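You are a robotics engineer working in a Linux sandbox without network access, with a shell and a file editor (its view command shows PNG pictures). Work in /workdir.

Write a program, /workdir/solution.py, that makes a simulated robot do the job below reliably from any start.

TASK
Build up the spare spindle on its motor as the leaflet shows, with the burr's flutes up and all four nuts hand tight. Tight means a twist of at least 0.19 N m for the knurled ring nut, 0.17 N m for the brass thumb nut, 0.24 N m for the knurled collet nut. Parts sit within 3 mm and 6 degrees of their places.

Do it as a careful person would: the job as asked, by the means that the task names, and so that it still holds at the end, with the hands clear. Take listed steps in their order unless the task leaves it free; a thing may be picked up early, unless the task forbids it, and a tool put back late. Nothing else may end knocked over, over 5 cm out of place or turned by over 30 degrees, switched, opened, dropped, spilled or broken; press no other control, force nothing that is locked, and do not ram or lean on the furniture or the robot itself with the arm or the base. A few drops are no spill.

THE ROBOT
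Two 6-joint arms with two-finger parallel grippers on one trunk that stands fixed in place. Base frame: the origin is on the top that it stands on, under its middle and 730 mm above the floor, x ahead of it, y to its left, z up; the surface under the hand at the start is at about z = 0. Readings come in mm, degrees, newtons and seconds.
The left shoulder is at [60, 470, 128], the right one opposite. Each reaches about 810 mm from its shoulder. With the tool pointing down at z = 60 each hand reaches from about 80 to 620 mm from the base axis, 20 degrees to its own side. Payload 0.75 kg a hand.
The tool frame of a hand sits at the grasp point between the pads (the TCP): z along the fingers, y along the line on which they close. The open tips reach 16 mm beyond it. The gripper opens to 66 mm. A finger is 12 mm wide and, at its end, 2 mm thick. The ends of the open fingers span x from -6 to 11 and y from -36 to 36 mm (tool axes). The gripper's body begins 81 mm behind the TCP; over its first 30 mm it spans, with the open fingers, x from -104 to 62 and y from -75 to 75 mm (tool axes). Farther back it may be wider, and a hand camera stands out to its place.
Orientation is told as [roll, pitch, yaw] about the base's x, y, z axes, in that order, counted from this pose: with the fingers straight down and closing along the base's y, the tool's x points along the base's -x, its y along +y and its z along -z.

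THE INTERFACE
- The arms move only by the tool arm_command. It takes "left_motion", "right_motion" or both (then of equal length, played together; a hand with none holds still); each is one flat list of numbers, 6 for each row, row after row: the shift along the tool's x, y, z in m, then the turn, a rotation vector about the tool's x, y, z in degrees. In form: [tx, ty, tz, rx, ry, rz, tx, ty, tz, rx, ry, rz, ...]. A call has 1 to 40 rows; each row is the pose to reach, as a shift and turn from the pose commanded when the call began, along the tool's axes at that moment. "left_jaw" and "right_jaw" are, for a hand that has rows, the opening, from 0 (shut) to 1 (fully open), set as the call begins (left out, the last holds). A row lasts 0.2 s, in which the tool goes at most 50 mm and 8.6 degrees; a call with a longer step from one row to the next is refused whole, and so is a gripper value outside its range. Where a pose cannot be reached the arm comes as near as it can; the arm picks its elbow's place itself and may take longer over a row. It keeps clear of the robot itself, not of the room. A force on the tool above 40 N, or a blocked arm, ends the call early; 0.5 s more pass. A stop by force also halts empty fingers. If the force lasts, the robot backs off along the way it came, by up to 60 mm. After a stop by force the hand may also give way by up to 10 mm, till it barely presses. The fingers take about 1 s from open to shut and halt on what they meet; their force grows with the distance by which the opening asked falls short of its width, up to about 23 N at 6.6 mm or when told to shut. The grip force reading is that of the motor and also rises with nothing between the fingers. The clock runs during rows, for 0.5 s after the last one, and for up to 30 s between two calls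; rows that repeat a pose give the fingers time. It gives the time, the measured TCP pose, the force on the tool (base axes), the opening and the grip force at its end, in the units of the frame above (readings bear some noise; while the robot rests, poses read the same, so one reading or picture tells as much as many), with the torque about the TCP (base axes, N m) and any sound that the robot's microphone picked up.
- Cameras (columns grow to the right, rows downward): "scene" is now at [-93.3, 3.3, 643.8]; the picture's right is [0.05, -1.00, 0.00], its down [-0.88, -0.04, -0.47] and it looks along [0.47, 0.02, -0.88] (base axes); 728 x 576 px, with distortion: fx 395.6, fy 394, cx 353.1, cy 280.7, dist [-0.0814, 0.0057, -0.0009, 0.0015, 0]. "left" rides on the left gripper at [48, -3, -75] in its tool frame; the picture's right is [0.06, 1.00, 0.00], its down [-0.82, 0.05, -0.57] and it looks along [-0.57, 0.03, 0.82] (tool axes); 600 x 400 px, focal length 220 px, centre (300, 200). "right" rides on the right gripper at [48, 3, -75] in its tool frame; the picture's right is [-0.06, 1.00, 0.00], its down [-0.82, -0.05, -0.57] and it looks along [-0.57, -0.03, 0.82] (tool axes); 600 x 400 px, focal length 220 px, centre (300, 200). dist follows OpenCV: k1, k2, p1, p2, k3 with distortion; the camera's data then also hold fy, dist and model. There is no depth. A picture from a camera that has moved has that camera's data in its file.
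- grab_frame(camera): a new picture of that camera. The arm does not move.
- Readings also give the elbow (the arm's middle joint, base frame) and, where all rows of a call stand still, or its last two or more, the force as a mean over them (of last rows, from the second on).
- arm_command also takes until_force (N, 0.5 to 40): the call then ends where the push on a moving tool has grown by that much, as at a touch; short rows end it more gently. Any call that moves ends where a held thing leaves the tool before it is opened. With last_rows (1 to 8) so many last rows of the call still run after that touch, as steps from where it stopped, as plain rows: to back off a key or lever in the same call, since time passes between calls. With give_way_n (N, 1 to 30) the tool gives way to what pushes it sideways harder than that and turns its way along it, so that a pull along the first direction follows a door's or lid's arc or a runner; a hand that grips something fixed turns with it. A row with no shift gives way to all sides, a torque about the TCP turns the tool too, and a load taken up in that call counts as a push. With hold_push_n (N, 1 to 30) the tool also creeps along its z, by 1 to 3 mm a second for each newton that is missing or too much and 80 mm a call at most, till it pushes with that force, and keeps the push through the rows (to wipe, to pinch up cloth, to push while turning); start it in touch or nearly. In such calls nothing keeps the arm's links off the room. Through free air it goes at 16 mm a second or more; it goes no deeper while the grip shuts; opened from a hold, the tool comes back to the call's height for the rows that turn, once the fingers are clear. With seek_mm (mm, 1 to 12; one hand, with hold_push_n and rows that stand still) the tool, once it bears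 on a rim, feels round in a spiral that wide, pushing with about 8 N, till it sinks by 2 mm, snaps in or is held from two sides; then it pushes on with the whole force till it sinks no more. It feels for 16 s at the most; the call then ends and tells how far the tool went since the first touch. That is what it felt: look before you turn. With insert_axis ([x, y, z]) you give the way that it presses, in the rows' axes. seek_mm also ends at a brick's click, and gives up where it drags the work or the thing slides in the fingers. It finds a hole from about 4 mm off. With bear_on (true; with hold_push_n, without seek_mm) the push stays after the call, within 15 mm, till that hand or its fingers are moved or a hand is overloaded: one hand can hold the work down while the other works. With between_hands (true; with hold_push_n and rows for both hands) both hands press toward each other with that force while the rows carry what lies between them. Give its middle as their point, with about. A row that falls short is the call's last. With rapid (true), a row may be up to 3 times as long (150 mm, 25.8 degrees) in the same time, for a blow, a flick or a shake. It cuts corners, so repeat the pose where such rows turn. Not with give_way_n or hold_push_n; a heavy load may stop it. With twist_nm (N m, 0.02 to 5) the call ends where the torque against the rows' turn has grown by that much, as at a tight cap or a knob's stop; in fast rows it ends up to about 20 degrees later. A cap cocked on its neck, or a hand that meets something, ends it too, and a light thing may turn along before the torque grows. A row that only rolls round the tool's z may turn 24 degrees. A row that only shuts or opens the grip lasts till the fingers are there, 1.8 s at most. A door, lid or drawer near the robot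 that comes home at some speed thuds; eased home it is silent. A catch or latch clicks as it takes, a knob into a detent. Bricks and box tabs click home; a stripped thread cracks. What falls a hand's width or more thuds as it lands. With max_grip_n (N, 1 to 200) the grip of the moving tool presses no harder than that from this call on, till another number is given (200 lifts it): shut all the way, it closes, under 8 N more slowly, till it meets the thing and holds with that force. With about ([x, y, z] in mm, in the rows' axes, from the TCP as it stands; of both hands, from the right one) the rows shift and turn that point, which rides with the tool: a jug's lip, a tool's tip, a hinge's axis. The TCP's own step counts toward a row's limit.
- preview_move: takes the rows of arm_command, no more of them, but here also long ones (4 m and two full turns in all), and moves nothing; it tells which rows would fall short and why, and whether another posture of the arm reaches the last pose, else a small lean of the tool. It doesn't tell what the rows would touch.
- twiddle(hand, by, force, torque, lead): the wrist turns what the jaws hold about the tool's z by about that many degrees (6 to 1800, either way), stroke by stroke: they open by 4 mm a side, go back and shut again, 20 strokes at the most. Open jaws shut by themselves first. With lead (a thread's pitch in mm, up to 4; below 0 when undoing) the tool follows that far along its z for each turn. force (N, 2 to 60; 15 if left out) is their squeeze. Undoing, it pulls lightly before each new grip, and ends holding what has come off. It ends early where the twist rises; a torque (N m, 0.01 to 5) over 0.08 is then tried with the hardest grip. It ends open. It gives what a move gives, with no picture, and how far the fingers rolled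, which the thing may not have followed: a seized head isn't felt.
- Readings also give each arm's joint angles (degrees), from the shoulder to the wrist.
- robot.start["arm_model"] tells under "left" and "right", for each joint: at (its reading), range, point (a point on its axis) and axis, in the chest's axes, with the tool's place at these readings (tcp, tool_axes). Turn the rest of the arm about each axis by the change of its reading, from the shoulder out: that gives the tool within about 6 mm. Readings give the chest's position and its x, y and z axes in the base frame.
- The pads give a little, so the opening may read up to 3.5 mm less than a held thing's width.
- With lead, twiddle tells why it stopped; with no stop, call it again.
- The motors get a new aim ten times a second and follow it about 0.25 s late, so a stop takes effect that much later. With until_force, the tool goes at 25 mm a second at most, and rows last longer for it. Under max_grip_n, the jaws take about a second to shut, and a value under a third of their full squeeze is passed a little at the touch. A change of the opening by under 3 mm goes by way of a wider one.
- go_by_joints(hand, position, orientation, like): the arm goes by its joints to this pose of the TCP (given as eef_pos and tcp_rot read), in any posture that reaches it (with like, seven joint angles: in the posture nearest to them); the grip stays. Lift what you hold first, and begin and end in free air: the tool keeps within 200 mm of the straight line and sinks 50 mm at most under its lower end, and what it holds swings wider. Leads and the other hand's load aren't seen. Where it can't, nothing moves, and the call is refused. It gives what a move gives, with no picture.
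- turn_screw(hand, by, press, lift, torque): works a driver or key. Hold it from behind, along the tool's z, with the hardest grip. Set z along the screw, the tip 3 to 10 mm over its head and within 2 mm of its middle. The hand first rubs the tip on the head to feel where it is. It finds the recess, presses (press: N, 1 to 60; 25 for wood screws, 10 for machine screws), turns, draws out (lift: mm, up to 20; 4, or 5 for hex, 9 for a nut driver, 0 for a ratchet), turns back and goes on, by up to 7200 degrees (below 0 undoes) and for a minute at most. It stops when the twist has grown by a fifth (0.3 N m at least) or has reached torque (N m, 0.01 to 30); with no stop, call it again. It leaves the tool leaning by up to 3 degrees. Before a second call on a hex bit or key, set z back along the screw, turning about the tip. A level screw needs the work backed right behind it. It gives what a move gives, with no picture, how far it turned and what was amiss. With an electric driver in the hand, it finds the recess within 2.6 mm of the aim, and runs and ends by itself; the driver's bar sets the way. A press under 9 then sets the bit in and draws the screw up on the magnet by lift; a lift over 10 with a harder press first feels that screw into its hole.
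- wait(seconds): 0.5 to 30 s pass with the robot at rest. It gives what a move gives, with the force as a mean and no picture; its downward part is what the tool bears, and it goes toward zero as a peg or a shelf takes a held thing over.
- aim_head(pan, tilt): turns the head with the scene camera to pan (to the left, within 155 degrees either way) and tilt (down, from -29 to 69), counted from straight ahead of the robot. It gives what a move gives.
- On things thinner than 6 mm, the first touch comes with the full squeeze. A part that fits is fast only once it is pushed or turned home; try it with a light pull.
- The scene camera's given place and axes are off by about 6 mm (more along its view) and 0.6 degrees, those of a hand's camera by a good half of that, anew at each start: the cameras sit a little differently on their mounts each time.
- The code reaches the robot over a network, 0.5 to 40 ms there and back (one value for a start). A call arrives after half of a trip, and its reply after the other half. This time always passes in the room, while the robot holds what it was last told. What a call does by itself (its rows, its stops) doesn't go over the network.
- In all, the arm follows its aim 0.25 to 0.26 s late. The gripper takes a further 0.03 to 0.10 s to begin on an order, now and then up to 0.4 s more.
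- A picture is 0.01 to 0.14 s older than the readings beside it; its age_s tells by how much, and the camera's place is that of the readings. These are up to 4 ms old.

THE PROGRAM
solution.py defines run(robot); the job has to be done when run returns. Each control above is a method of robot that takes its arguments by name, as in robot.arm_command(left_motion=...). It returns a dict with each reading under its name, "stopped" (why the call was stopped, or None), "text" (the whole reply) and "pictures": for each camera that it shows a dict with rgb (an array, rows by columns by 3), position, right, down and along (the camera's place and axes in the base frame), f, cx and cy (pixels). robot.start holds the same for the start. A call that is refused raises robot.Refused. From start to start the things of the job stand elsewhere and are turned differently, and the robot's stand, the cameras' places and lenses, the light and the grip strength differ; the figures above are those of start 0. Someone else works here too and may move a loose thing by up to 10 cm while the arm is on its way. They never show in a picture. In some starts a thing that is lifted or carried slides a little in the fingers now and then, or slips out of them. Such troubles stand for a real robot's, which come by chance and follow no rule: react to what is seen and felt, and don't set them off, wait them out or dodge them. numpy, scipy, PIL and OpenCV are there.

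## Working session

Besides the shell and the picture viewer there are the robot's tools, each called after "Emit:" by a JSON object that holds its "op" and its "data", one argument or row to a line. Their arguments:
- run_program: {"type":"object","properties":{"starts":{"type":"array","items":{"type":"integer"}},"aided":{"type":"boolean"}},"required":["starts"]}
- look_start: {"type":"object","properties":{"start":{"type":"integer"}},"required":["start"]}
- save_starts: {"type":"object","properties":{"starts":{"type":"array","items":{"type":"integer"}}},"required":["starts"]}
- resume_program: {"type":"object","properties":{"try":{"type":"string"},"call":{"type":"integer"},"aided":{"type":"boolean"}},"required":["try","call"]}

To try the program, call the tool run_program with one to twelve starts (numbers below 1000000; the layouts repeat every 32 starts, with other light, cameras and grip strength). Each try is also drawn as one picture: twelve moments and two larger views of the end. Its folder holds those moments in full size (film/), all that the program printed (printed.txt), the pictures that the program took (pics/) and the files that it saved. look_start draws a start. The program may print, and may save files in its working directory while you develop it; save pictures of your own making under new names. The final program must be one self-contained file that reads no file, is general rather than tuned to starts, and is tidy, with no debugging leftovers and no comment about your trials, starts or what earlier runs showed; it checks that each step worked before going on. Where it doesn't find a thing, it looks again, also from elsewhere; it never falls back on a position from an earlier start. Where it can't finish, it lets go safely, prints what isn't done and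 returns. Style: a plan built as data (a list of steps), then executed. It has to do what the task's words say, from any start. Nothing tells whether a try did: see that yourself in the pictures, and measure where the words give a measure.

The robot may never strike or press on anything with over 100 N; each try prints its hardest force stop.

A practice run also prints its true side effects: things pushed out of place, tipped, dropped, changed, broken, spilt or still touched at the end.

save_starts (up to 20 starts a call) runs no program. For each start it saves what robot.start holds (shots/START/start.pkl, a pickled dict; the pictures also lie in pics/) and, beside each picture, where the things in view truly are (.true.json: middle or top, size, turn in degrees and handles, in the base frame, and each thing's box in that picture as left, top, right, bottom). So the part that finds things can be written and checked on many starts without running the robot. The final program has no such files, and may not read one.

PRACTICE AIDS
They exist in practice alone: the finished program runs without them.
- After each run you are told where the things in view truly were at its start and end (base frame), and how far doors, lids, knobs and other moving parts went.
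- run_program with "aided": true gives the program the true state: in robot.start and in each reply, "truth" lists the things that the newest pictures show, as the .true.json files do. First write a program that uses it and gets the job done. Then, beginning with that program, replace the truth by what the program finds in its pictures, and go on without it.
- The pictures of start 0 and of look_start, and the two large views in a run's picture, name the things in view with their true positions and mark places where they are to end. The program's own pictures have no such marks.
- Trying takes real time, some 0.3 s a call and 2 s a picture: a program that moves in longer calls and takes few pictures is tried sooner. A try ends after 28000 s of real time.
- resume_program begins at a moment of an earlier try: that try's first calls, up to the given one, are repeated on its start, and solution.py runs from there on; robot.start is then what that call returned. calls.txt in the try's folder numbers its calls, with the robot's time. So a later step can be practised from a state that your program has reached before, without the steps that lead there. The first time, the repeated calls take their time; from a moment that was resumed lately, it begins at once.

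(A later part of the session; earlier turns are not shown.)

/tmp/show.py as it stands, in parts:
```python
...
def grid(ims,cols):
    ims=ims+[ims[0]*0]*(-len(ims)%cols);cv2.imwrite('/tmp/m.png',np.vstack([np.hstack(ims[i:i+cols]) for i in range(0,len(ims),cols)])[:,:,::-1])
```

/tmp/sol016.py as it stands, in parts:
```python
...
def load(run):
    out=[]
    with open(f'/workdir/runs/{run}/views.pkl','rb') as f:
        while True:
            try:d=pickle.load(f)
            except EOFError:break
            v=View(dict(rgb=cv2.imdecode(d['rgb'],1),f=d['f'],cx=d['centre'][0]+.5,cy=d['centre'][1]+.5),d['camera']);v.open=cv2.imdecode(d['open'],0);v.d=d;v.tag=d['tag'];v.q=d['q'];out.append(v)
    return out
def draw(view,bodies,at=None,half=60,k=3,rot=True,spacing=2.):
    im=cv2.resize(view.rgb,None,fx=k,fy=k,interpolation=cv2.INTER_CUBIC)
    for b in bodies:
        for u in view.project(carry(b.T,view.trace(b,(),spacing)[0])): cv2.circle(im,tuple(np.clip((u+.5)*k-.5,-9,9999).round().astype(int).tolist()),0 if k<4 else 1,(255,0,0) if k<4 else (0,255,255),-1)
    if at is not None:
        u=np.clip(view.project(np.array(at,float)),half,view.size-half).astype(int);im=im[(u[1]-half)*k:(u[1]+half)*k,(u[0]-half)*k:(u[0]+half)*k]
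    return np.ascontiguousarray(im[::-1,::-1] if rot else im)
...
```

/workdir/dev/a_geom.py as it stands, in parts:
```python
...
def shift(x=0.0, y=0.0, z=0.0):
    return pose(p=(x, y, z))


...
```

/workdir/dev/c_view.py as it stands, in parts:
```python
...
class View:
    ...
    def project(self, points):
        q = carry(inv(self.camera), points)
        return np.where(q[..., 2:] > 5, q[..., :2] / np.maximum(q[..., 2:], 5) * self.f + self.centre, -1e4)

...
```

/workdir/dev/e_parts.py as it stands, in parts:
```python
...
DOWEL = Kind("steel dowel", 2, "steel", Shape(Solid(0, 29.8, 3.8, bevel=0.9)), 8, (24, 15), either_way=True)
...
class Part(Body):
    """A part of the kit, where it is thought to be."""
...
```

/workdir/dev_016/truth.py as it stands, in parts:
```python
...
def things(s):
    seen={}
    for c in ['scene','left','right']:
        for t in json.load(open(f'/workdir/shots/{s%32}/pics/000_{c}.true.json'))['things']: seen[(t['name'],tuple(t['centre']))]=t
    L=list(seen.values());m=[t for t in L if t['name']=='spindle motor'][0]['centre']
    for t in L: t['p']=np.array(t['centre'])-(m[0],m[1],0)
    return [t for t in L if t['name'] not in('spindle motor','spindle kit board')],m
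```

```bash
cd /workdir/dev; cat j_work.py k_main.py; cat build.py runner.txt devtools.py
```

```text
from i_bench import *

# ---------------------------------------------------------------- handling parts

STROKE = 130.0            # the wrist rolls so far to either side when it turns a nut
PADS = shift(0, 0, TIP - 4)
WRIST_FRICTION = 0.05     # at most so much of a twist that is read never reaches the nut, in N m


@dataclass
class Thread:
    pitch: float
    home: float               # the height of the nut's foot when it is tight
    twist: float              # the least that counts as tight, in N m
    clear: float              # by which the fingertips stay above the nut's foot
    at_once: bool = False     # the nut is held from above and turned before it is let go


@dataclass
class Step:
    kind: Kind
    place: Place
    thread: Thread = None

    @property
    def leans(self):
        return {0: 0.0} if self.thread and self.thread.at_once else EASY_LEANS

    def is_seated(self, part):
        return part is not None and part.T[2, 3] < self.place.seat + 2.3 and part.tilt < 6


def fit_held(view, tool, load, covers, ledges=()):
    """The pose of a held part, which may have slid or pivoted between the pads, and the share of its edges found.

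    If it stands on one of the ledges, that tells its distance better than the picture does.
    """
    body, into = Body(load.shape, tool @ load.T), inv(load.T) @ PADS
    slides, options = np.array([(x, 0, z) for x in range(-4, 5) for z in range(-8, 9)], float), []
    for pivot in range(-32, 33, 4):
        held = Body(load.shape, tool @ PADS @ pose(ry(pivot)) @ inv(into))
        steps = slides @ (inv(tool) @ held.T)[:3, :3]
        scores = evidence(held, [view], covers, np.c_[steps, 0 * steps])
        scores = scores - abs(scores.max()) * (0.02 * norm(slides, axis=1) + 0.01 * abs(pivot))
        options.append((scores.max(), held.T @ shift(*steps[scores.argmax()])))
    fits = []
    for start, favour in ((body.T, 0.05), (max(options, key=lambda option: option[0])[1], 0.0)):
        x, _, z, _, pivot, _ = np.abs(between(PADS, inv(tool) @ start @ into))
        spread = spread_about(spread_of(0.5 + x / 2, 0.3, 0.7 + z / 2, 0.8, 1.5 + pivot, 1), into)
        found = fit(body, [view], spread, covers, (3, 3, 2, 1.5, 1.5), start, 2)
        fits.append((found.share + favour, found, spread))
    log('   fits', *[(between(PADS, inv(tool) @ f.T @ into).round(1).tolist(), round(f.share, 2)) for _, f, _ in fits], round(view.share, 2))  # dev
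    _, found, spread = max(fits, key=lambda entry: entry[0])
    T = found.T
    for ledge in ledges:
        if abs(T[2, 3] - ledge) < 6:
            doubt, rate = np.linalg.inv(0.3 * found.sharpness + np.linalg.inv(4 * spread)), np.r_[T[2, :3], 0, 0, 0]
            T = nudged(T, doubt @ rate * (ledge - 0.3 - T[2, 3]) / (rate @ doubt @ rate + 0.6 ** 2))
    return T, found.share


def seen_in_place(view, step, covers, least):
    """The part as a picture shows it at its place, on its seat or caught above it; None if it isn't there."""
    place, options = step.place, []
    seats = np.linspace(step.thread.home if step.thread else place.seat, place.seat, 3 if step.thread else 1)
    for z in np.r_[seats, np.arange(place.seat + 4, place.top + 5, 6)]:
        spread = spread_of(0.75, 0.75, 1.25, 2, 2, 1.5) * (1 if z in seats else 6)
        found = fit(Body(step.kind.shape, place.pose(0, z)), [view], spread, covers, (4, 3, 2, 1.5, 1.5), spacing=2)
        options.append((found.share * (found.count > 15) + 0.1 * (z in seats), found.T))
    share, T = max(options, key=lambda option: option[0])
    log('  sits', round(options[0][0], 2), round(share, 2), T[:3, 3], round(angle(T[:3, 2], UP), 1))  # dev
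    keep(view, 'after', bodies=[(step.kind.name, T)])  # dev
    return Part(step.kind, T, flat=False) if share > least else None


class Fitter(Bench):
    """Takes the parts and fits them."""

    def carry_out(self, step):
        """Does one step, over again where something goes amiss, until the part is seen in its place."""
        step, tried, troubles = replace(step, place=replace(step.place, base=self.motor)), [], []
        log('==', step.kind.name, self.now())  # dev
        while len(troubles) < 10:
            try:
                offered = any(grip.place is step.place for grip in tried)
                part = offered and self.look_again(step) or self.put_on(step, tried)
                if step.thread:
                    part = self.do_up(step, part)
                part.T, part.fitted = step.place.pose(0, step.thread and step.thread.home), True
                return
            except Trouble as trouble:
                log('  TROUBLE', trouble, self.now())  # dev
                troubles.append(trouble)
                self.recover()
                if sum(isinstance(other, Hopeless) for other in troubles) > 1:
                    break
        raise Trouble(f"the {step.kind.name} could not be fitted ({troubles[-1]})")

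    def put_on(self, step, tried):
        """Seats a part, by way of the bench where it first has to be taken another way round."""
        for _ in range(6):
            part, shunned = self.fetchable(step.kind, step.place.at), [grip.take for grip in tried]
            grip = plan_grip(part, step.place, step.leans, self.arms.values(), self.bodies(part), shunned)
            if grip is None:
                part, grip = self.make_room(part, shunned)
            log('  grip', part.kind.name, grip.arm.hand, round(grip.cost, 1), 'lean', round(angle(grip.hold[:3, 2], -UP)), grip.hold[:3, 3], 'to', np.round(grip.place.at), round(grip.place.stance[2, 2]), grip.arm.joints(grip.take).round(), grip.arm.joints(grip.place.pose(grip.spin) @ inv(grip.hold)).round())  # dev
            tried.append(grip)
            self.take(part, grip)
            part = self.lower(grip.arm, grip.place, grip.spin)
            if grip.place is step.place and step.thread and step.thread.at_once and step.is_seated(part):
                return part
            self.let_go(grip.arm, part)
            if grip.place is step.place:
                return self.confirm(grip.arm, step, part)
        raise Trouble(f"the {step.kind.name} cannot be taken the right way round")

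    def make_room(self, part, shunned):
        """The nearest loose neighbour of a part that cannot be taken, and a grip that brings it to a free spot."""
        for other in sorted(self.loose(), key=lambda other: norm(other.middle - part.middle)):
            if other is not part and norm(other.middle - part.middle) < 130 and (other := self.inspect(other)):
                places = self.parking(other.kind, self.bodies(other))
                if grip := choose_grip(other, places, self.arms.values(), self.bodies(other), ALL_LEANS | WIDE_LEANS, shunned):
                    return other, grip
        raise Hopeless(f"there is no way to take the {part.kind.name}")

    def parking(self, kind, bodies):
        places = standing_places(kind, self.arms.values(), bodies)
        for side in lying_places(kind, self.arms.values(), bodies) if kind is not SHIELD else ():
            side.cost = -3 if kind is BURR else 3
            places.append(side)
        return places

    # -- checking

    def confirm(self, arm, step, part):
        """Looks whether a part that has just been let go sits in its place; gives it as it is seen."""
        seen = seen_in_place(self.look(arm), step, self.built(), 0.42)
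        log('      ', true(self, part.kind, part.middle), self.now())  # dev
        self.forget(part)
        if seen is None:
            raise Lost(f"the {part.kind.name} is not on the motor")
        self.parts.append(seen)
        if not step.is_seated(seen):
            raise Trouble(f"the {part.kind.name} does not sit right")
        return seen

    def look_again(self, step):
        """After a mishap: the part, if it sits in its place all the same."""
        there = Part(step.kind, step.place.pose())
        for arm in sorted(self.arms.values(), key=lambda arm: norm(there.middle - arm.root[:3, 3])):
            noted = [part for part in self.loose(step.kind) if norm((part.middle - there.middle)[:2]) < 15]
            for view in self.look_at(arm, there.middle, heading(there.middle - arm.root[:3, 3]), 30, 160, but=noted):
                seen = seen_in_place(view, step, self.built(), 0.45 if noted else 0.62)
                log('      ', true(self, there.kind, there.middle), self.now())  # dev
                self.parts = [part for part in self.parts if part not in noted] + [seen] * (seen is not None)
                return seen if step.is_seated(seen) else None
        return None

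    # -- after a mishap

    def recover(self):
        """Brings the hands back to a known state: empty, open and in free air."""
        for arm in self.arms.values():
            with contextlib.suppress(Trouble):
                if arm.load and arm.gap < arm.load.kind.width - 6:
                    arm.load = None
                if arm.load:
                    self.put_aside(arm)
                elif arm.jaw < JAW:
                    self.withdraw(arm)

    def put_aside(self, arm):
        kind = arm.load.kind
        self.lift(arm)
        way = best_put(arm, kind, arm.load.T, self.parking(kind, self.bodies()), Obstacles(self.bodies()))
        self.let_go(arm, self.lower(arm, *way[1:]) if way else Part(kind, arm.tool @ arm.load.T))

    def stand_clear(self):
        with contextlib.suppress(Trouble, self.robot.Refused):
            self.recover()
            self.rest()

    # -- taking

    def take(self, part, grip):
        arm, kind = grip.arm, part.kind
        self.go(arm, arm.joints(grip.take @ shift(z=-BACK_OFF)))
        view = self.look(arm)
        seen = refined(Part(kind, part.T, part.flat), [view], self.built(), 1.2, 2.0)
        log('  close', round(view.share, 2), between(part.T, seen.T), round(seen.share, 2), true(self, kind, part.middle))  # dev
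        keep(view, 'close', bodies=[(kind.name, seen.T)])  # dev
        if seen.share < 0.38:
            self.forget(part)
            raise Lost(f"the {kind.name} is not where it was")
        turned = swing(part.T[:3, 2], seen.T[:3, 2]) if kind.round else seen.T[:3, :3] @ part.T[:3, :3].T
        take = shift(*seen.middle) @ pose(turned) @ shift(*-part.middle) @ grip.take
        part.T = seen.T
        if arm.glide(take @ shift(z=-9), jaw=grip.opening) or arm.glide(take, 4):
            raise Trouble(f"the hand met something on its way to the {kind.name}")
        arm.settle(take, 0.9, 2)
        log('  at', between(take, arm.tool), arm.force)  # dev
        arm.set_jaw(0, 2)
        log('  shut', arm.gap, between(take, arm.tool))  # dev
        if not arm.grips(kind):
            arm.set_jaw(grip.opening, 2)
            raise Trouble(f"the {kind.name} is not between the fingers")
        self.forget(part)
        arm.load = Part(kind, inv(arm.tool) @ take @ grip.hold)
        arm.load.T[1, 3] = grip.hold[1, 3]
        self.lift(arm)

    def lift(self, arm):
        """Draws the held part straight up, off the bench or off the motor."""
        foot = (arm.tool @ arm.load.T)[:3, 3]
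        top = max(carry(body.T, body.shape.high)[2] for body in self.built())
        rise = top + 8 - foot[2] if norm(foot[:2] - self.motor.T[:2, 3]) < 8 else 0 if foot[2] > SHAFT_TOP else LIFT
        while rise > 0 and joint_room(arm.rough_joints(shift(z=rise) @ arm.tool)) < 0:
            rise -= 3
        if rise > 0:
            arm.glide(shift(z=rise) @ arm.tool, 7)

    # -- putting

    def measure_held(self, arm, ledges=()):
        """Finds anew how the hand holds its part."""
        load = arm.load
        view = self.look(arm, between_fingers=load.kind.round)
        tool = view.camera @ inv(arm.mount)
        T, share = fit_held(view, tool, load, self.built(), ledges)
        log('   held foot', T[:3, 3], 'mid', carry(T, load.shape.middle), round(angle(T[:3, 2], UP), 1), true(self, load.kind, T[:3, 3]))  # dev
        keep(view, 'hand', bodies=[(load.kind.name, T)], prior=load.T, tool=tool)  # dev
        if share < 0.25 and not arm.grips(load.kind):
            arm.load = None
            raise Lost(f"the {load.kind.name} is not in the fingers")
        load.T = inv(tool) @ T

    def lower(self, arm, place, spin):
        """Brings the held part over a place and down to its seat, or as far as it goes; tells where it is."""
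        load, planned = arm.load, arm.load.T
        self.go(arm, arm.joints(place.pose(spin, place.top + 18) @ inv(load.T)))
        self.measure_held(arm)
        if norm(between(planned, load.T)) > 6:
            way = best_put(arm, load.kind, load.T, [place], Obstacles(self.bodies()))
            if way is None and place.ledges:
                raise Trouble(f"the {load.kind.name} has slid in the fingers")
            if way and abs(wrap(way[2] - spin)) > 12:
                spin = way[2]
            self.go(arm, arm.joints(place.pose(spin, place.top + 18) @ inv(load.T)))
            self.measure_held(arm)
        arm.glide(place.pose(spin, place.top + 11) @ inv(load.T), 5)
        slim = load.kind.width < 25
        for attempt in itertools.count():
            z = self.feel_down(arm, place, spin)
            if z < place.seat + 2.2 or z < min(place.ledges, default=np.inf) - 6 and (slim or z < place.seat + 9 or attempt > 1):
                break
            if attempt > 3 and z < place.top - 6:
                break
            if attempt > 3:
                raise Trouble(f"the {load.kind.name} does not go into its place")
            self.measure_held(arm, place.ledges if slim else ())
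            z = (arm.tool @ load.T)[2, 3]
            if z < place.seat + 1.5:
                break
            arm.glide(place.pose(spin, z + 4) @ inv(load.T), 3, free=False)
            arm.steer(carry(load.T, (0, 0, place.guide)), carry(place.pose(spin), (0, 0, place.guide))[:2])
            log('   peck', round((arm.tool @ load.T)[2, 3], 1))  # dev
        return Part(load.kind, arm.tool @ load.T)

    @staticmethod
    def feel_down(arm, place, spin):
        """Sinks the held part, in short steps wherever it may catch, till it bears on something; tells at what height."""
        guide, xy = carry(arm.load.T, (0, 0, place.guide)), carry(place.pose(spin), (0, 0, place.guide))[:2]
        z, stalls = (arm.tool @ arm.load.T)[2, 3], 0.0
        for _ in range(120):
            ledge = max([ledge for ledge in place.ledges if ledge < z + 4] + [place.seat])
            if z > ledge + 14 and not stalls:
                arm.glide(place.pose(spin, ledge + 9) @ inv(arm.load.T), 5, free=False, until_force=8)
            else:
                depth = np.clip(z - place.seat + 1, 1.6, 2.5) + 1.5 * (stalls > 0)
                arm.glide(shift(z=-depth) @ arm.steered(guide, xy), free=z > place.top + 5)
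            before, z = z, (arm.tool @ arm.load.T)[2, 3]
            log('   down', round(before - z, 1), carry(arm.tool, guide)[:2] - xy, round(z, 1), arm.force, round(angle((arm.tool @ arm.load.T)[:3, 2], UP), 1))  # dev
            stalls = stalls + (1 if arm.presses else 0.4) if before - z < 0.5 else 0
            if stalls > (0.9 if z < place.seat + 1.5 else 1.9) or z < place.seat - 4:
                break
        return z

    def let_go(self, arm, part):
        arm.load = None
        self.parts.append(part)
        arm.set_jaw(opening_for(part.kind), 2)
        self.withdraw(arm)

    def withdraw(self, arm):
        """Backs the empty hand away and opens it."""
        if arm.jaw == 0:
            arm.set_jaw(arm.gap + 8, 2)
        arm.glide(way_out(arm, arm.tool, 2 * round(arm.gap / 2), self.bodies()), 7, free=False)
        arm.set_jaw(JAW, 2)

    # -- nuts

    def do_up(self, step, nut):
        """Turns a seated nut down till it is tight; gives it as it is seen then."""
        thread = step.thread
        if arm := next((arm for arm in self.arms.values() if arm.load), None):
            arm.load = None
            self.parts.append(nut)
        else:
            arm = self.reach_for_nut(step, nut)
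        tight = self.screw(arm, step, nut)
        arm.set_jaw(nut.kind.width + 7)
        arm.roll(-arm.q[5])
        self.withdraw(arm)
        nut = self.confirm(arm, step, nut)
        if not tight or nut.T[2, 3] > thread.home + 2.3:
            raise Trouble(f"the {nut.kind.name} does not get tight")
        return nut

    def reach_for_nut(self, step, nut):
        """Brings the open hand that reaches best round a nut, pointing straight down."""
        def round_it(arm):
            at = step.place.pose(0, nut.T[2, 3] + step.thread.clear + TIP)[:3, 3]
            return facing(heading(at - arm.root[:3, 3]), 0, at)

        arm = min(self.arms.values(), key=lambda arm: strain(arm, round_it(arm)))
        self.go(arm, arm.joints(way_out(arm, round_it(arm), nut.kind.width + 12, self.bodies())))
        self.look(arm)
        arm.set_jaw(nut.kind.width + 12)
        if arm.glide(round_it(arm), 6):
            raise Trouble(f"the hand met something on its way to the {nut.kind.name}")
        return arm

    def screw(self, arm, step, nut):
        """Turns a nut on, stroke by stroke, with the hand that stands round it; tells whether it got tight."""
        thread, slips, borne = step.thread, [], 0.0
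        wanted = 1.3 * thread.twist + WRIST_FRICTION
        for stroke in range(round(180 * (step.place.seat - thread.home) / thread.pitch / STROKE) + 10):
            if stroke or arm.jaw or angle(arm.tool[:3, 2], -UP) > 3:
                self.take_nut(arm, nut, step.place.pose(0, nut.T[2, 3] + thread.clear + TIP)[:3, 3])
            began, slipped = arm.q[5], False
            if borne > 0.15 or arm.roll(STROKE - began, twist_nm=0.1):
                borne, slipped = self.tighten(arm, wanted)
            nut.T = step.place.pose(0, max(thread.home, nut.T[2, 3] - thread.pitch * (arm.q[5] - began) / 360))
            slips += [borne] * slipped
            log('  roll', round(arm.q[5] - began), round(nut.T[2, 3], 1), carry(arm.tool, (0, 0, TIP)) - nut.T[:3, 3], arm.gap, arm.force, arm.twist, round(borne, 2), slipped)  # dev
            if borne > wanted or len(slips) > 2 and max(slips) > thread.twist + WRIST_FRICTION:
                return True
        return False

    @staticmethod
    def take_nut(arm, nut, at):
        """Opens the jaws, rolls the wrist back, sets the tool upright at a point on the nut's axis and grips again."""
        arm.set_jaw(nut.kind.width + 7)
        arm.roll(-STROKE - arm.q[5])
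        for _ in range(3):
            upright = pose(swing(arm.tool[:3, 2], -UP) @ arm.tool[:3, :3], at)
            if norm(between(upright, arm.tool)[2:5]) > 1.5:
                arm.glide(upright)
        arm.steer(PADS[:3, 3], at[:2], 0.5, 3)
        arm.set_jaw(0)
        if not arm.grips(nut.kind):
            raise Trouble(f"the {nut.kind.name} is not between the fingers")

    @staticmethod
    def tighten(arm, wanted):
        """Turns on in small steps till the nut bears the twist wanted, proves loose yet, or slips in the pads.

        Tells the most that it bore, and whether it slipped.
        """
        felt, borne, began = [0.0], 0.0, carry(arm.tool, PADS[:3, 3])
        while arm.q[5] < HIGHEST[5] - 10 and borne <= wanted and (len(felt) < 4 or max(felt[-2:]) > 0.09):
            arm.roll(np.clip(60 * (wanted - felt[-1]), 4, 10), rests=3)
            felt.append(arm.twist)
            borne = max(borne, min(felt[-1], felt[-2] + 0.03))
            log('    more', round(arm.q[5], 1), arm.twist, arm.gap, round(norm((carry(arm.tool, PADS[:3, 3]) - began)[:2]), 1))  # dev
            if borne > 0.15 and (norm((carry(arm.tool, PADS[:3, 3]) - began)[:2]) > 1.5 or felt[-1] < borne - 0.07):
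                return borne, True
        return borne, False
from j_work import *

# ---------------------------------------------------------------- the job

ON_SHAFT = (SHAFT_TOP, SHAFT_STEP)
EITHER_END = range(0, 360, 180)
THUMB_THREAD = Thread(pitch=1.0, home=180, twist=0.17, clear=5, at_once=True)

PLAN = [
    Step(DOWEL, Place(DOWEL_HOLES[0], 82, (FLANGE,))),
    Step(DOWEL, Place(DOWEL_HOLES[1], 82, (FLANGE,))),
    Step(SHIELD, Place((0, 0), FLANGE, (SHAFT_TOP, STUD_TOP, SHAFT_STEP, 112), turns=EITHER_END)),
    Step(BEARING, Place((0, 0), 116, ON_SHAFT)),
    Step(SPACER, Place((0, 0), 128, ON_SHAFT)),
    Step(BEARING, Place((0, 0), 144, ON_SHAFT)),
    Step(RING_NUT, Place((0, 0), 161, ON_SHAFT), Thread(pitch=1.5, home=156, twist=0.19, clear=4)),
    Step(HOUSING, Place((0, 0), 104, (SHAFT_TOP, 156, 148, 128, 116), guide=30, turns=EITHER_END)),
    Step(THUMB_NUT, Place(STUDS[0], 186, (STUD_TOP,)), THUMB_THREAD),
    Step(THUMB_NUT, Place(STUDS[1], 186, (STUD_TOP,)), THUMB_THREAD),
    Step(DUST_RING, Place((0, 0), 180, (SHAFT_TOP,))),
    Step(COLLET, Place((0, 0), 201.8, (SHAFT_TOP,))),
    Step(BURR, Place((0, 0), 200.8, (228.5,))),
    Step(COLLET_NUT, Place((0, 0), 212.5, (263, 243, SHAFT_TOP), guide=20),
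         Thread(pitch=1.5, home=207.7, twist=0.24, clear=7)),
]


def run(robot):
    fitter, to_do = None, list(PLAN)
    try:
        fitter = Fitter(robot)
        fitter.take_stock()
        while to_do:
            fitter.carry_out(to_do[0])
            del to_do[0]
    except (Trouble, robot.Refused) as trouble:
        print(f"Stopped: {trouble}.")
    if fitter:
        fitter.stand_clear()
    if to_do:
        print("Not done: " + ", ".join(step.kind.name for step in to_do) + ".")
    else:
        print("The spindle is built up.")
"""build.py dev|final [steps] -> /workdir/solution.py"""
import sys,re,os
os.chdir('/workdir/dev')
F='a_geom b_shape c_view d_arm e_parts f_plan g_find h_grip i_bench j_work k_main'.split()
def text(dev):
    out=[]
    for f in F:
        L=[l for l in open(f+'.py').read().split('\n') if not re.match(r'from [a-k]_\w+ import \*',l) and (dev or not l.endswith('# dev'))]
        out.append('\n'.join(L).strip('\n'))
    return re.sub(r'\n{4,}','\n\n\n','\n\n\n'.join(out))+'\n'
if sys.argv[1]=='final':
    open('/workdir/solution.py','w').write(text(False))
else:
    d=open('devtools.py').read();d=d[:d.index('def seed(b)')]
    d='\n'.join(l for l in d.split('\n') if not l.startswith(('from k_main','import a_geom','sys.path.insert')))
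    extra=open(sys.argv[2]).read() if len(sys.argv)>2 else ''
    open('/workdir/solution.py','w').write(text(True)+d+open('runner.txt').read()+extra)

_run=run
_init=Fitter.__init__
def _dev_init(s,robot):
    L=[t for t in robot.truth.values() if t['name']=='spindle motor']
    s.m=np.array(L[0]['centre'])*(1,1,0) if L else np.zeros(3)
    robot.last=getattr(robot.__dict__,'get')('last',[]);robot.fitter=s
    _init(s,robot)
Fitter.__init__=_dev_init
def run(robot):
    robot=Rec(robot)
    try: _run(robot)
    except Exception:
        import traceback;log(traceback.format_exc());print(traceback.format_exc()[-600:])
    log('END cpu',round(time.process_time()),robot.fitter.now())
import sys,pickle,time,json
from k_main import *
import a_geom,j_work,i_bench
np.set_printoptions(suppress=True,linewidth=200,precision=2)
LOG=open('log.txt','a');T0=time.time()
def log(*a): print(f'[{time.time()-T0:5.0f}]',*a,file=LOG,flush=True)
N=[0]
def keep(view,tag,**k):
    N[0]+=1;d=dict(rgb=cv2.imencode('.png',view.rgb)[1],open=cv2.imencode('.png',view.open)[1],f=view.f,centre=view.centre,camera=view.camera,q=getattr(view,'q',None),tag=tag,**k)
    with open('views.pkl','ab') as f: pickle.dump(d,f)
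def load(run):
    out=[]
    with open(f'/workdir/runs/{run}/views.pkl','rb') as f:
        while True:
            try:d=pickle.load(f)
            except EOFError:break
            v=View(dict(rgb=cv2.imdecode(d['rgb'],1),f=d['f'],cx=d['centre'][0]+.5,cy=d['centre'][1]+.5),d['camera']);v.open=cv2.imdecode(d['open'],0);v.d=d;v.tag=d['tag'];v.q=d['q'];out.append(v)
    return out
def draw(view,bodies,at=None,half=60,k=3,rot=True,spacing=2.):
    im=cv2.resize(view.rgb,None,fx=k,fy=k,interpolation=cv2.INTER_CUBIC)
    for b in bodies:
        for u in view.project(carry(b.T,view.trace(b,(),spacing)[0])): cv2.circle(im,tuple(np.clip((u+.5)*k-.5,-9,9999).round().astype(int).tolist()),0 if k<4 else 1,(255,0,0) if k<4 else (0,255,255),-1)
    if at is not None:
        u=np.clip(view.project(np.array(at,float)),half,view.size-half).astype(int);im=im[(u[1]-half)*k:(u[1]+half)*k,(u[0]-half)*k:(u[0]+half)*k]
    return np.ascontiguousarray(im[::-1,::-1] if rot else im)
sys.path.insert(0,'/workdir');from mont import mont
class Rec:
    """Logs every call of the robot to calls.jsonl and keeps the newest truth."""
    def __init__(s,robot):
        s.robot=robot;s.start=robot.start;s.Refused=robot.Refused;s.f=open('calls.jsonl','a');s.truth={};s.n=0;s.take(robot.start)
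    def take(s,r):
        T=r.get('truth') or []
        for t in T:
            for k in [k for k,u in s.truth.items() if u['name']==t['name'] and (norm(np.subtract(u['centre'],t['centre']))<4 or not any(w in t['name'] for w in('dowel','bearing','thumb')))]: del s.truth[k]
        for t in T: s.truth[t['name'],tuple(t['centre'])]=t
        if T: s.last=T
    def __getattr__(s,name):
        def call(**k):
            r=getattr(s.robot,name)(**k);s.n+=1;s.take(r)
            extra=[l for l in r.get('text','').split('\n') if not l.startswith(('left_','right_','left joints','right joints','time:','chest','head pan'))]
            d={a:b for a,b in r.items() if a not in('text','pictures','truth')};d.update(call=name,n=s.n,args={a:(b if not a.endswith('motion') else np.round(b,5).tolist()) for a,b in k.items()},extra=extra)
            s.f.write(json.dumps(d,default=lambda x:np.asarray(x).tolist())+'\n');s.f.flush()
            if name not in('grab_frame','aim_head') and (r.get('stopped') or extra): 'as much as was asked' in str(r.get('stopped')) and name=='arm_command' or log('  #',s.n,name,(' | '.join(extra) or r['stopped'])[:400])
            return r
        return call

import builtins
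builtins.log=log;builtins.keep=keep
class P(pickle.Pickler):
    def persistent_id(s,o):
        if isinstance(o,Kind):return('k',o.name)
        if isinstance(o,Rec):return('r',0)
        if isinstance(o,View):return('v',0)
        if o is RIG:return('g',0)
        if isinstance(o,Shape):
            for k in KINDS:
                if o is k.shape:return('s',k.name)
def save(o,name):
    with open(name,'wb') as f:P(f).dump(o)
def restore(name,robot):
    K={k.name:k for k in KINDS}
    class U(pickle.Unpickler):
        def persistent_load(s,i):return {'k':lambda:K[i[1]],'s':lambda:K[i[1]].shape,'r':lambda:robot,'g':lambda:RIG,'v':lambda:None}[i[0]]()
    return U(open(name,'rb')).load()
def true(b,kind,near):
    L=[t for t in b.robot.last if t['name']==kind.name]
    if not L:return 'unseen'
    t=min(L,key=lambda t:norm(t['centre']-b.m-near));return f"TRUE {np.array(t['centre'])-b.m} tilt {t['tilt']} yaw {t['yaw']}"
builtins.true=true
def seed(b):
    b.m=np.array([t for t in b.robot.truth.values() if t['name']=='spindle motor'][0]['centre'])*(1,1,0)
    pickle.dump((b.robot.truth,b.m,b.stand),open('truth.pkl','wb'))
    for t in b.robot.truth.values():
        for k in KINDS:
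            if k.name==t['name']:
                p=np.array(t['centre'])-b.m;vs=sorted([v for v in b.views if v.shows(p[None]+(0,0,10),[b.rig])[0]],key=lambda v:norm(v.eye-p))[:3]
                part=locate(k,vs,p[:2],3,[b.rig]) if vs else Part(k,rested(k.shape,np.eye(3),p[:2]))
                if t['tilt']<3 and part.tilt>170: part.T=part.T@shift(z=k.shape.high[2])@FLIP
                b.parts.append(part)

def begin(robot,run,call):
    robot=Rec(robot);robot.n=call;b=restore(f'/workdir/runs/{run}/state{call}.pkl',robot);robot.last=getattr(b,'last',[]);return robot,b
def mark(b):
    b.last=b.robot.last;save(b,f'state{b.robot.n}.pkl');log('== state',b.robot.n,'t',b.arms['left'].reply['time'],b.arms['right'].reply['time'])
```

```bash
cd /workdir/dev; export OPENBLAS_NUM_THREADS=1; python -c "import k_main; print('ok')"; cat plantest.py why.py truth.py findtest.py data.py edit.py; cat /tmp/show.py; ls /workdir/runs | tail -20; ls layouts | head
```

```text
ok
import os,sys;sys.path.insert(0,'/workdir/dev');os.chdir('/tmp')
from devtools import *
from truth import things
def fake(s):
    L,m=things(s);stand=shift(-m[0],-m[1]);arms=[]
    for h in HANDS:
        a=Arm.__new__(Arm);a.hand=h;a.root=stand@pose(p=SHOULDERS[h]);a.errors=np.zeros(len(DOUBT));a.drift=np.eye(4);a.gap=66;a.lens=LENSES[h];a.load=None;arms.append(a)
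    f=f'/workdir/dev/layouts/{s}.pkl';K={k.name:k for k in KINDS}
    if not os.path.exists(f):
        st=pickle.load(open(f'/workdir/shots/{s}/start.pkl','rb'));p=st['pictures']['scene'];v=View(p,camera_of(p));v.camera=inv(find_motor(v))@v.camera
        foot=find_leaflet(v);P=[]
        for t in L:
            k=K.get(t['name']);xy=t['p'][:2]
            if not k:continue
            if t['tilt']<3 or t['tilt']>177:R=rz(t['yaw']+90)@ry(t['tilt'])
            elif t['tilt']<80:R=tipped(downhill(xy,k.shape.radius+5) or 0,t['tilt'])@rz(t['yaw']+90)
            else:R=locate(k,[v],xy,3,[]).T[:3,:3];R=tipped(heading(R[:,2]),k.lying)@rz(heading(R[:,2]))
            T=rested(k.shape,R,xy) if k is not BURR else shift(*BURR_HOLE,MAT)
            if 3<t['tilt']<80:T[2,3]+=t['p'][2]-carry(T,k.shape.middle)[2]
            P.append((k.name,T))
        os.makedirs('/workdir/dev/layouts',exist_ok=True);pickle.dump((foot,P),open(f,'wb'))
    foot,P=pickle.load(open(f,'rb'))
    return stand,arms,[Part(K[n],T) for n,T in P],[Body(SHEET,foot@SHEET_LEAN),Body(SHEET_FOOT,foot)]
if __name__=='__main__':
  for s in map(int,sys.argv[1:]):
    stand,arms,P,LF=fake(s);t0=time.time();out=[]
    for st in PLAN:
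        k=st.kind;C=[p for p in P if p.kind is k and not p.fitted]
        if not C:print('  missing',k.name);P.append(Part(k,st.place.T));P[-1].fitted=True;continue
        p=max(C,key=lambda p:p.middle[1]*np.sign(st.place.at[1]+.5));line=f'  {k.name:20}{p.middle[:2].round()} {round(p.tilt)}';n=0;worst=0
        for n in range(5):
            B=[Body(RIG,np.eye(4))]+fixtures(stand)+LF+[o for o in P if o is not p]
            g=plan_grip(p,st.place,st.leans,arms,B)
            if not g:line+=' NONE';worst=99;break
            z=g.hold[:3,2];worst=max(worst,g.cost)
            line+=f" | {g.arm.hand[0]} c{g.cost:.1f} lean {np.degrees(np.arctan2(-z[0],-z[2])):.0f} world {angle(g.take[:3,2],-UP):.0f}"+('' if g.place is st.place else f" to {np.round(g.place.at)} {angle(g.put[:3,2],UP):.0f}")
            p.T=g.put
            if g.place is st.place:break
        if n or worst>7.5:print(s,line,flush=True)
        p.T=st.place.T if not st.thread else shift(*st.place.at,st.thread.tight);p.fitted=True
    print('layout',s,stand[0,3],round(time.time()-t0),flush=True)
import sys
from plantest import *
import collections
def setup(s,name,near=None):
    stand,arms,P,LF=fake(s)
    for st in PLAN:
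        k=st.kind;C=[p for p in P if p.kind is k and not p.fitted]
        p=max(C,key=lambda p:p.middle[1]*np.sign(st.place.at[1]+.5))
        if name in k.name and (near is None or norm(p.middle[:2]-near)<15):
            return st,p,arms,[Body(RIG,np.eye(4))]+fixtures(stand)+LF+[o for o in P if o is not p]
        p.T=st.place.T if not st.thread else shift(*st.place.at,st.thread.tight);p.fitted=True
def who(b): return b.kind.name if hasattr(b,'kind') else {id(RIG):'rig',id(SHEET):'sheet',id(SHEET_FOOT):'sfoot'}.get(id(b.shape),'fix')
if __name__=='__main__':
    s=int(sys.argv[1]);st,p,arms,B=setup(s,sys.argv[2],np.array(eval(sys.argv[3])) if len(sys.argv)>3 else None)
    print(p.middle,p.tilt,[b.T[:3,3].round() for b in B[4:6]],arms[0].root[:3,3])
    L=pinches(p,arms,EASY_LEANS|ALL_LEANS);print(len(L),'pinches')
    k=p.kind;gaps=(k.width,opening_for(k));O=[Obstacles([b]) for b in B]
    for cost,arm,T,spin,lean,h in L[:int(os.environ.get('N',25))]:
        take=T@pinch(spin,lean,h,3)
        r=np.array([hand_room(arm,take,gaps,o) for o in O]);r2=np.array([min(hand_room(arm,take@shift(z=-BACK_OFF),(JAW,),o)) for o in O])
        print(round(cost,1),arm.hand,'az',round(heading(-take[:3,0])),'lean',lean,arm.rough_joints(take).round(),'tips',r[:,0].min().round(1),who(B[r[:,0].argmin()]),'rest',r[:,1].min().round(1),who(B[r[:,1].argmin()]),'back',r2.min().round(1),who(B[r2.argmin()]))
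import json,numpy as np
def things(s):
    seen={}
    for c in ['scene','left','right']:
        for t in json.load(open(f'/workdir/shots/{s%32}/pics/000_{c}.true.json'))['things']: seen[(t['name'],tuple(t['centre']))]=t
    L=list(seen.values());m=[t for t in L if t['name']=='spindle motor'][0]['centre']
    for t in L: t['p']=np.array(t['centre'])-(m[0],m[1],0)
    return [t for t in L if t['name'] not in('spindle motor','spindle kit board')],m
import sys;sys.path.insert(0,'/workdir/dev')
from data import *
import g_find
K={k.name:k for k in KINDS};rig=Body(RIG,np.eye(4))
for r in RUNS[int(sys.argv[1]):int(sys.argv[2])]:
    S,V,N,T,stand=dataset(r);L=find_leaflet(S[0]);B=[rig,Body(SHEET,L@SHEET_LEAN),Body(SHEET_FOOT,L)]+fixtures(stand)[1:]
    t=time.time();P=search(S+V,B,[]);print(r,round(time.time()-t),len(P),'min share',round(min(p.share for p in P),2))
    pickle.dump([(p.kind.name,p.T,p.flat) for p in P],open(f'/tmp/found_{r}.pkl','wb'))
    for t in T:
        if t['name'] not in K:continue
        k=K[t['name']];C=[p for p in P if p.kind is k and norm((p.middle-t['p'])[:2])<15]
        if not C:print('   MISSED',k.name,t['p'].round(),t['tilt']);continue
        p=C[0];P.remove(p);tilt=angle(p.T[:3,2],UP);tt=t['tilt']
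        if k.either_way:tilt,tt=min(tilt,180-tilt),min(tt,180-tt)
        if abs(tilt-tt)>10 or norm((p.middle-t['p'])[:2])>4:print('   off',k.name,t['p'].round(),t['tilt'],round(tilt),p.middle-t['p'],round(p.share,2))
    for p in P:print('   FALSE',p.kind.name,p.middle.round(),round(p.tilt),round(p.share,2),round(p.score))
    if len(sys.argv)>3:
        for d in g_find.DBG2:
            if d[0] in('odd','upright'):print('     ',*d)
    g_find.DBG2.clear()
import sys,os;sys.path.insert(0,'/workdir/dev');os.chdir('/tmp')
from devtools import *
RUNS=['015_start%d'%s for s in (66,68,69,73,75,78,80,84,87,92)]+['014_start%d'%s for s in (0,1,8,27,32)]+['011_start%d'%s for s in (0,1,8,27)]
def dataset(run):
    V=load(run);truth,m,stand=pickle.load(open(f'/workdir/runs/{run}/truth.pkl','rb'))
    S=[v for v in V if v.tag=='scene'][:1]
    for v in S:
        T=find_motor(v);v.camera=inv(T)@v.camera
    T=[dict(t,p=np.array(t['centre'])-m) for t in truth.values()]
    return S,[v for v in V if v.tag=='survey'],[v for v in V if v.tag=='near'],T,stand
import re
def sub(f,a,b):
    f='/workdir/dev/'+f;s=open(f).read();assert s.count(a)>=1,(f,a);open(f,'w').write(s.replace(a,b,1))
def redef(f,name,new):
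    """replaces def/class NAME (at any indent) by the new text"""
    f='/workdir/dev/'+f;L=open(f).read().split('\n')
    i=[k for k,l in enumerate(L) if re.match(r'\s*(def|class) '+name+r'\b',l)];assert len(i)==1,(name,i);i=i[0]
    ind=len(L[i])-len(L[i].lstrip());j=i+1
    while j<len(L) and (not L[j].strip() or len(L[j])-len(L[j].lstrip())>ind):j+=1
    while not L[j-1].strip():j-=1
    if not new:
        while L[i-1].lstrip().startswith('@'):i-=1
        while not L[i-1].strip():i-=1
    open(f,'w').write('\n'.join(L[:i]+(new.strip('\n').split('\n') if new else [])+L[j:]))
import sys;sys.path.insert(0,'/workdir/dev')
from devtools import *
K={k.name:k for k in KINDS}
def crops(run,sel,half=60,k=3):
    V=load(run);out=[]
    for i,v in enumerate(V):
        if 'bodies' in v.d and sel(i,v):
            n,T=v.d['bodies'][0];b=Part(K[n],T);im=draw(v,[b],b.middle,half,k);cv2.putText(im,f'{i} {v.tag}',(2,12),0,.45,(255,255,0));out.append(im)
    return out
def grid(ims,cols):
    ims=ims+[ims[0]*0]*(-len(ims)%cols);cv2.imwrite('/tmp/m.png',np.vstack([np.hstack(ims[i:i+cols]) for i in range(0,len(ims),cols)])[:,:,::-1])
014_start27
014_start32
014_start8
015_start66
015_start68
015_start69
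015_start73
015_start75
015_start78
015_start80
015_start84
015_start87
015_start92
016_start0
016_start1
016_start18
016_start27
016_start42
016_start8
017_start27
0.pkl
1.pkl
10.pkl
11.pkl
12.pkl
13.pkl
14.pkl
15.pkl
16.pkl
17.pkl
```

```bash
cd /workdir/runs; grep -n "found\|inspect\|==\|TROUBLE" 016_start8/log.txt | cut -c1-420 | head -40
```

```text
1:[  161]   found [(' bearing', [-202.0, 179.0, 6.0], 0, 0.82), (' bearing', [184.0, 316.0, 6.0], 0, 0.69), ('ring nut', [170.0, 178.0, 5.0], 0, 0.49), ('ust ring', [-97.0, 58.0, 17.0], 0, 0.74), ('ing burr', [95.0, -290.0, 42.0], 1, 0.83), ('humb nut', [139.0, -124.0, 19.0], 0, 0.75), ('humb nut', [157.0, 23.0, 8.0], 6, 0.74), ('s spacer', [-46.0, 328.0, 20.0], 16, 0.8), ('d shield', [75.0, 164.0, 23.0], 0, 0.75), (
2:[  187]   inspect steel dowel [-50.62 343.47  20.76] 14 False 0.84 13 TRUE [121.  61.  27.] tilt 0 yaw -40.0
3:[  194]   inspect steel dowel [-38.62 347.76  11.72] 20 False 0.45 6 TRUE [121.  61.  27.] tilt 0 yaw -40.0
4:[  202]   inspect steel dowel [-56.44 341.31  21.4 ] 23 False 0.46 12 TRUE [121.  61.  27.] tilt 0 yaw -40.0
5:[  202] == steel dowel (96.8, 34)
6:[  208]   inspect steel dowel [-60.53 332.38  25.75] 29 False 0.83 19 TRUE [121.  61.  27.] tilt 0 yaw -40.0
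7:[  213]   inspect steel dowel [-58.77 329.47  20.36] 28 False 0.57 12 TRUE [121.  61.  27.] tilt 0 yaw -40.0
8:[  221]   inspect steel dowel [-54.91 334.82  11.64] 30 False 0.54 11 TRUE [121.  61.  27.] tilt 0 yaw -40.0
9:[  295]   inspect brass spacer [-44.26 330.22  19.94] 0 True 0.66 53 TRUE [-45. 330.  20.] tilt 0 yaw -175.0
25:[  342]   inspect steel dowel [-49.3  335.88   3.67] 90 True 0.72 7 TRUE [121.  61.  27.] tilt 0 yaw -40.0
26:[  347]   inspect steel dowel [-46.56 336.05   3.67] 90 True 0.61 5 TRUE [121.  61.  27.] tilt 0 yaw -40.0
27:[  354]   inspect steel dowel [-64.39 336.44   3.66] 90 True 0.8 19 TRUE [121.  61.  27.] tilt 0 yaw -40.0
28:[  402]   TROUBLE there is no way to take the steel dowel (186.5, 71)
29:[  426]   inspect steel dowel [-56.65 336.22   3.68] 90 True 0.7 7 TRUE [121.  61.  27.] tilt 0 yaw -40.0
30:[  430]   inspect steel dowel [-54.6  336.22   3.67] 90 True 0.76 8 TRUE [121.  61.  27.] tilt 0 yaw -40.0
31:[  486]   TROUBLE there is no way to take the steel dowel (224.6, 75)
32:[  510]   inspect steel dowel [-53.8  341.39   3.65] 90 True 0.5 6 TRUE [121.  61.  27.] tilt 0 yaw -40.0
33:[  516]   inspect steel dowel [-49.   336.47   3.69] 90 True 0.68 7 TRUE [121.  61.  27.] tilt 0 yaw -40.0
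34:[  555]   TROUBLE there is no way to take the steel dowel (262.4, 79)
35:[  581]   inspect steel dowel [-47.91 338.49   3.7 ] 90 True 0.53 5 TRUE [121.  61.  27.] tilt 0 yaw -40.0
36:[  586]   inspect steel dowel [-45.73 339.72   3.71] 90 True 0.53 8 TRUE [121.  61.  27.] tilt 0 yaw -40.0
37:[  593]   inspect steel dowel [-57.51 336.51   3.63] 90 True 0.71 17 TRUE [121.  61.  27.] tilt 0 yaw -40.0
38:[  636]   TROUBLE there is no way to take the steel dowel (307.2, 85)
39:[  660]   inspect steel dowel [-64.99 344.17   3.64] 90 True 0.33 1 TRUE [121.  61.  27.] tilt 0 yaw -40.0
40:[  665]   inspect steel dowel [-57.85 336.18   3.68] 90 True 0.88 11 TRUE [121.  61.  27.] tilt 0 yaw -40.0
41:[  713]   TROUBLE there is no way to take the steel dowel (345.3, 89)
42:[  734]   inspect steel dowel [-65.41 338.29  23.56] 11 False 0.41 4 TRUE [121.  61.  27.] tilt 0 yaw -40.0
43:[  740]   inspect steel dowel [-57.75 335.9    3.65] 90 True 0.81 11 TRUE [121.  61.  27.] tilt 0 yaw -40.0
44:[  789]   TROUBLE there is no way to take the steel dowel (383.4, 93)
45:[  807]   inspect steel dowel [-53.33 336.14   3.67] 90 True 0.85 11 TRUE [121.  61.  27.] tilt 0 yaw -40.0
46:[  812]   inspect steel dowel [-53.33 336.14   3.67] 90 True 0.85 11 TRUE [121.  61.  27.] tilt 0 yaw -40.0
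47:[  857]   TROUBLE there is no way to take the steel dowel (421.6, 97)
48:[  880]   inspect steel dowel [-50.16 340.12   3.68] 90 True 0.73 12 TRUE [121.  61.  27.] tilt 0 yaw -40.0
49:[  885]   inspect steel dowel [-50.43 335.94   3.7 ] 90 True 0.67 8 TRUE [121.  61.  27.] tilt 0 yaw -40.0
50:[  929]   TROUBLE there is no way to take the steel dowel (459.8, 101)
51:[  951]   inspect steel dowel [-51.37 336.7    3.71] 90 True 0.64 8 TRUE [121.  61.  27.] tilt 0 yaw -40.0
52:[  955]   inspect steel dowel [-40.68 336.42   3.68] 90 True 0.66 7 TRUE [121.  61.  27.] tilt 0 yaw -40.0
53:[  995]   TROUBLE there is no way to take the steel dowel (497.9, 105)
54:[ 1021]   inspect steel dowel [-32.36 336.76   3.68] 90 True 0.69 7 TRUE [121.  61.  27.] tilt 0 yaw -40.0
55:[ 1026]   inspect steel dowel [-32.11 339.6    3.68] 90 True 0.39 3 TRUE [121.  61.  27.] tilt 0 yaw -40.0
```

```bash
cd /tmp; export OPENBLAS_NUM_THREADS=1; cat > /tmp/t1.py <<'E'
from show import *
from truth import things
V=[v for v in load('016_start8') if v.tag in('head','survey')][:11]
L,m=things(8)
for t in L:
    if 'dowel' in t['name']:print(t['p'],t['tilt'])
p=Part(DOWEL,shift(-100,4,12))
ims=[]
for v in V:
    u=v.project(p.middle)
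    if (u>0).all() and (u<v.size).all():
        im=draw(v,[],p.middle,30,6,rot=v.tag!='head');ims.append(im)
print(len(V),len(ims));grid(ims,3)
E
timeout 200 python t1.py
```

```text
[121.  61.  27.] 0
[-100.    4.   27.] 0
11 8
```

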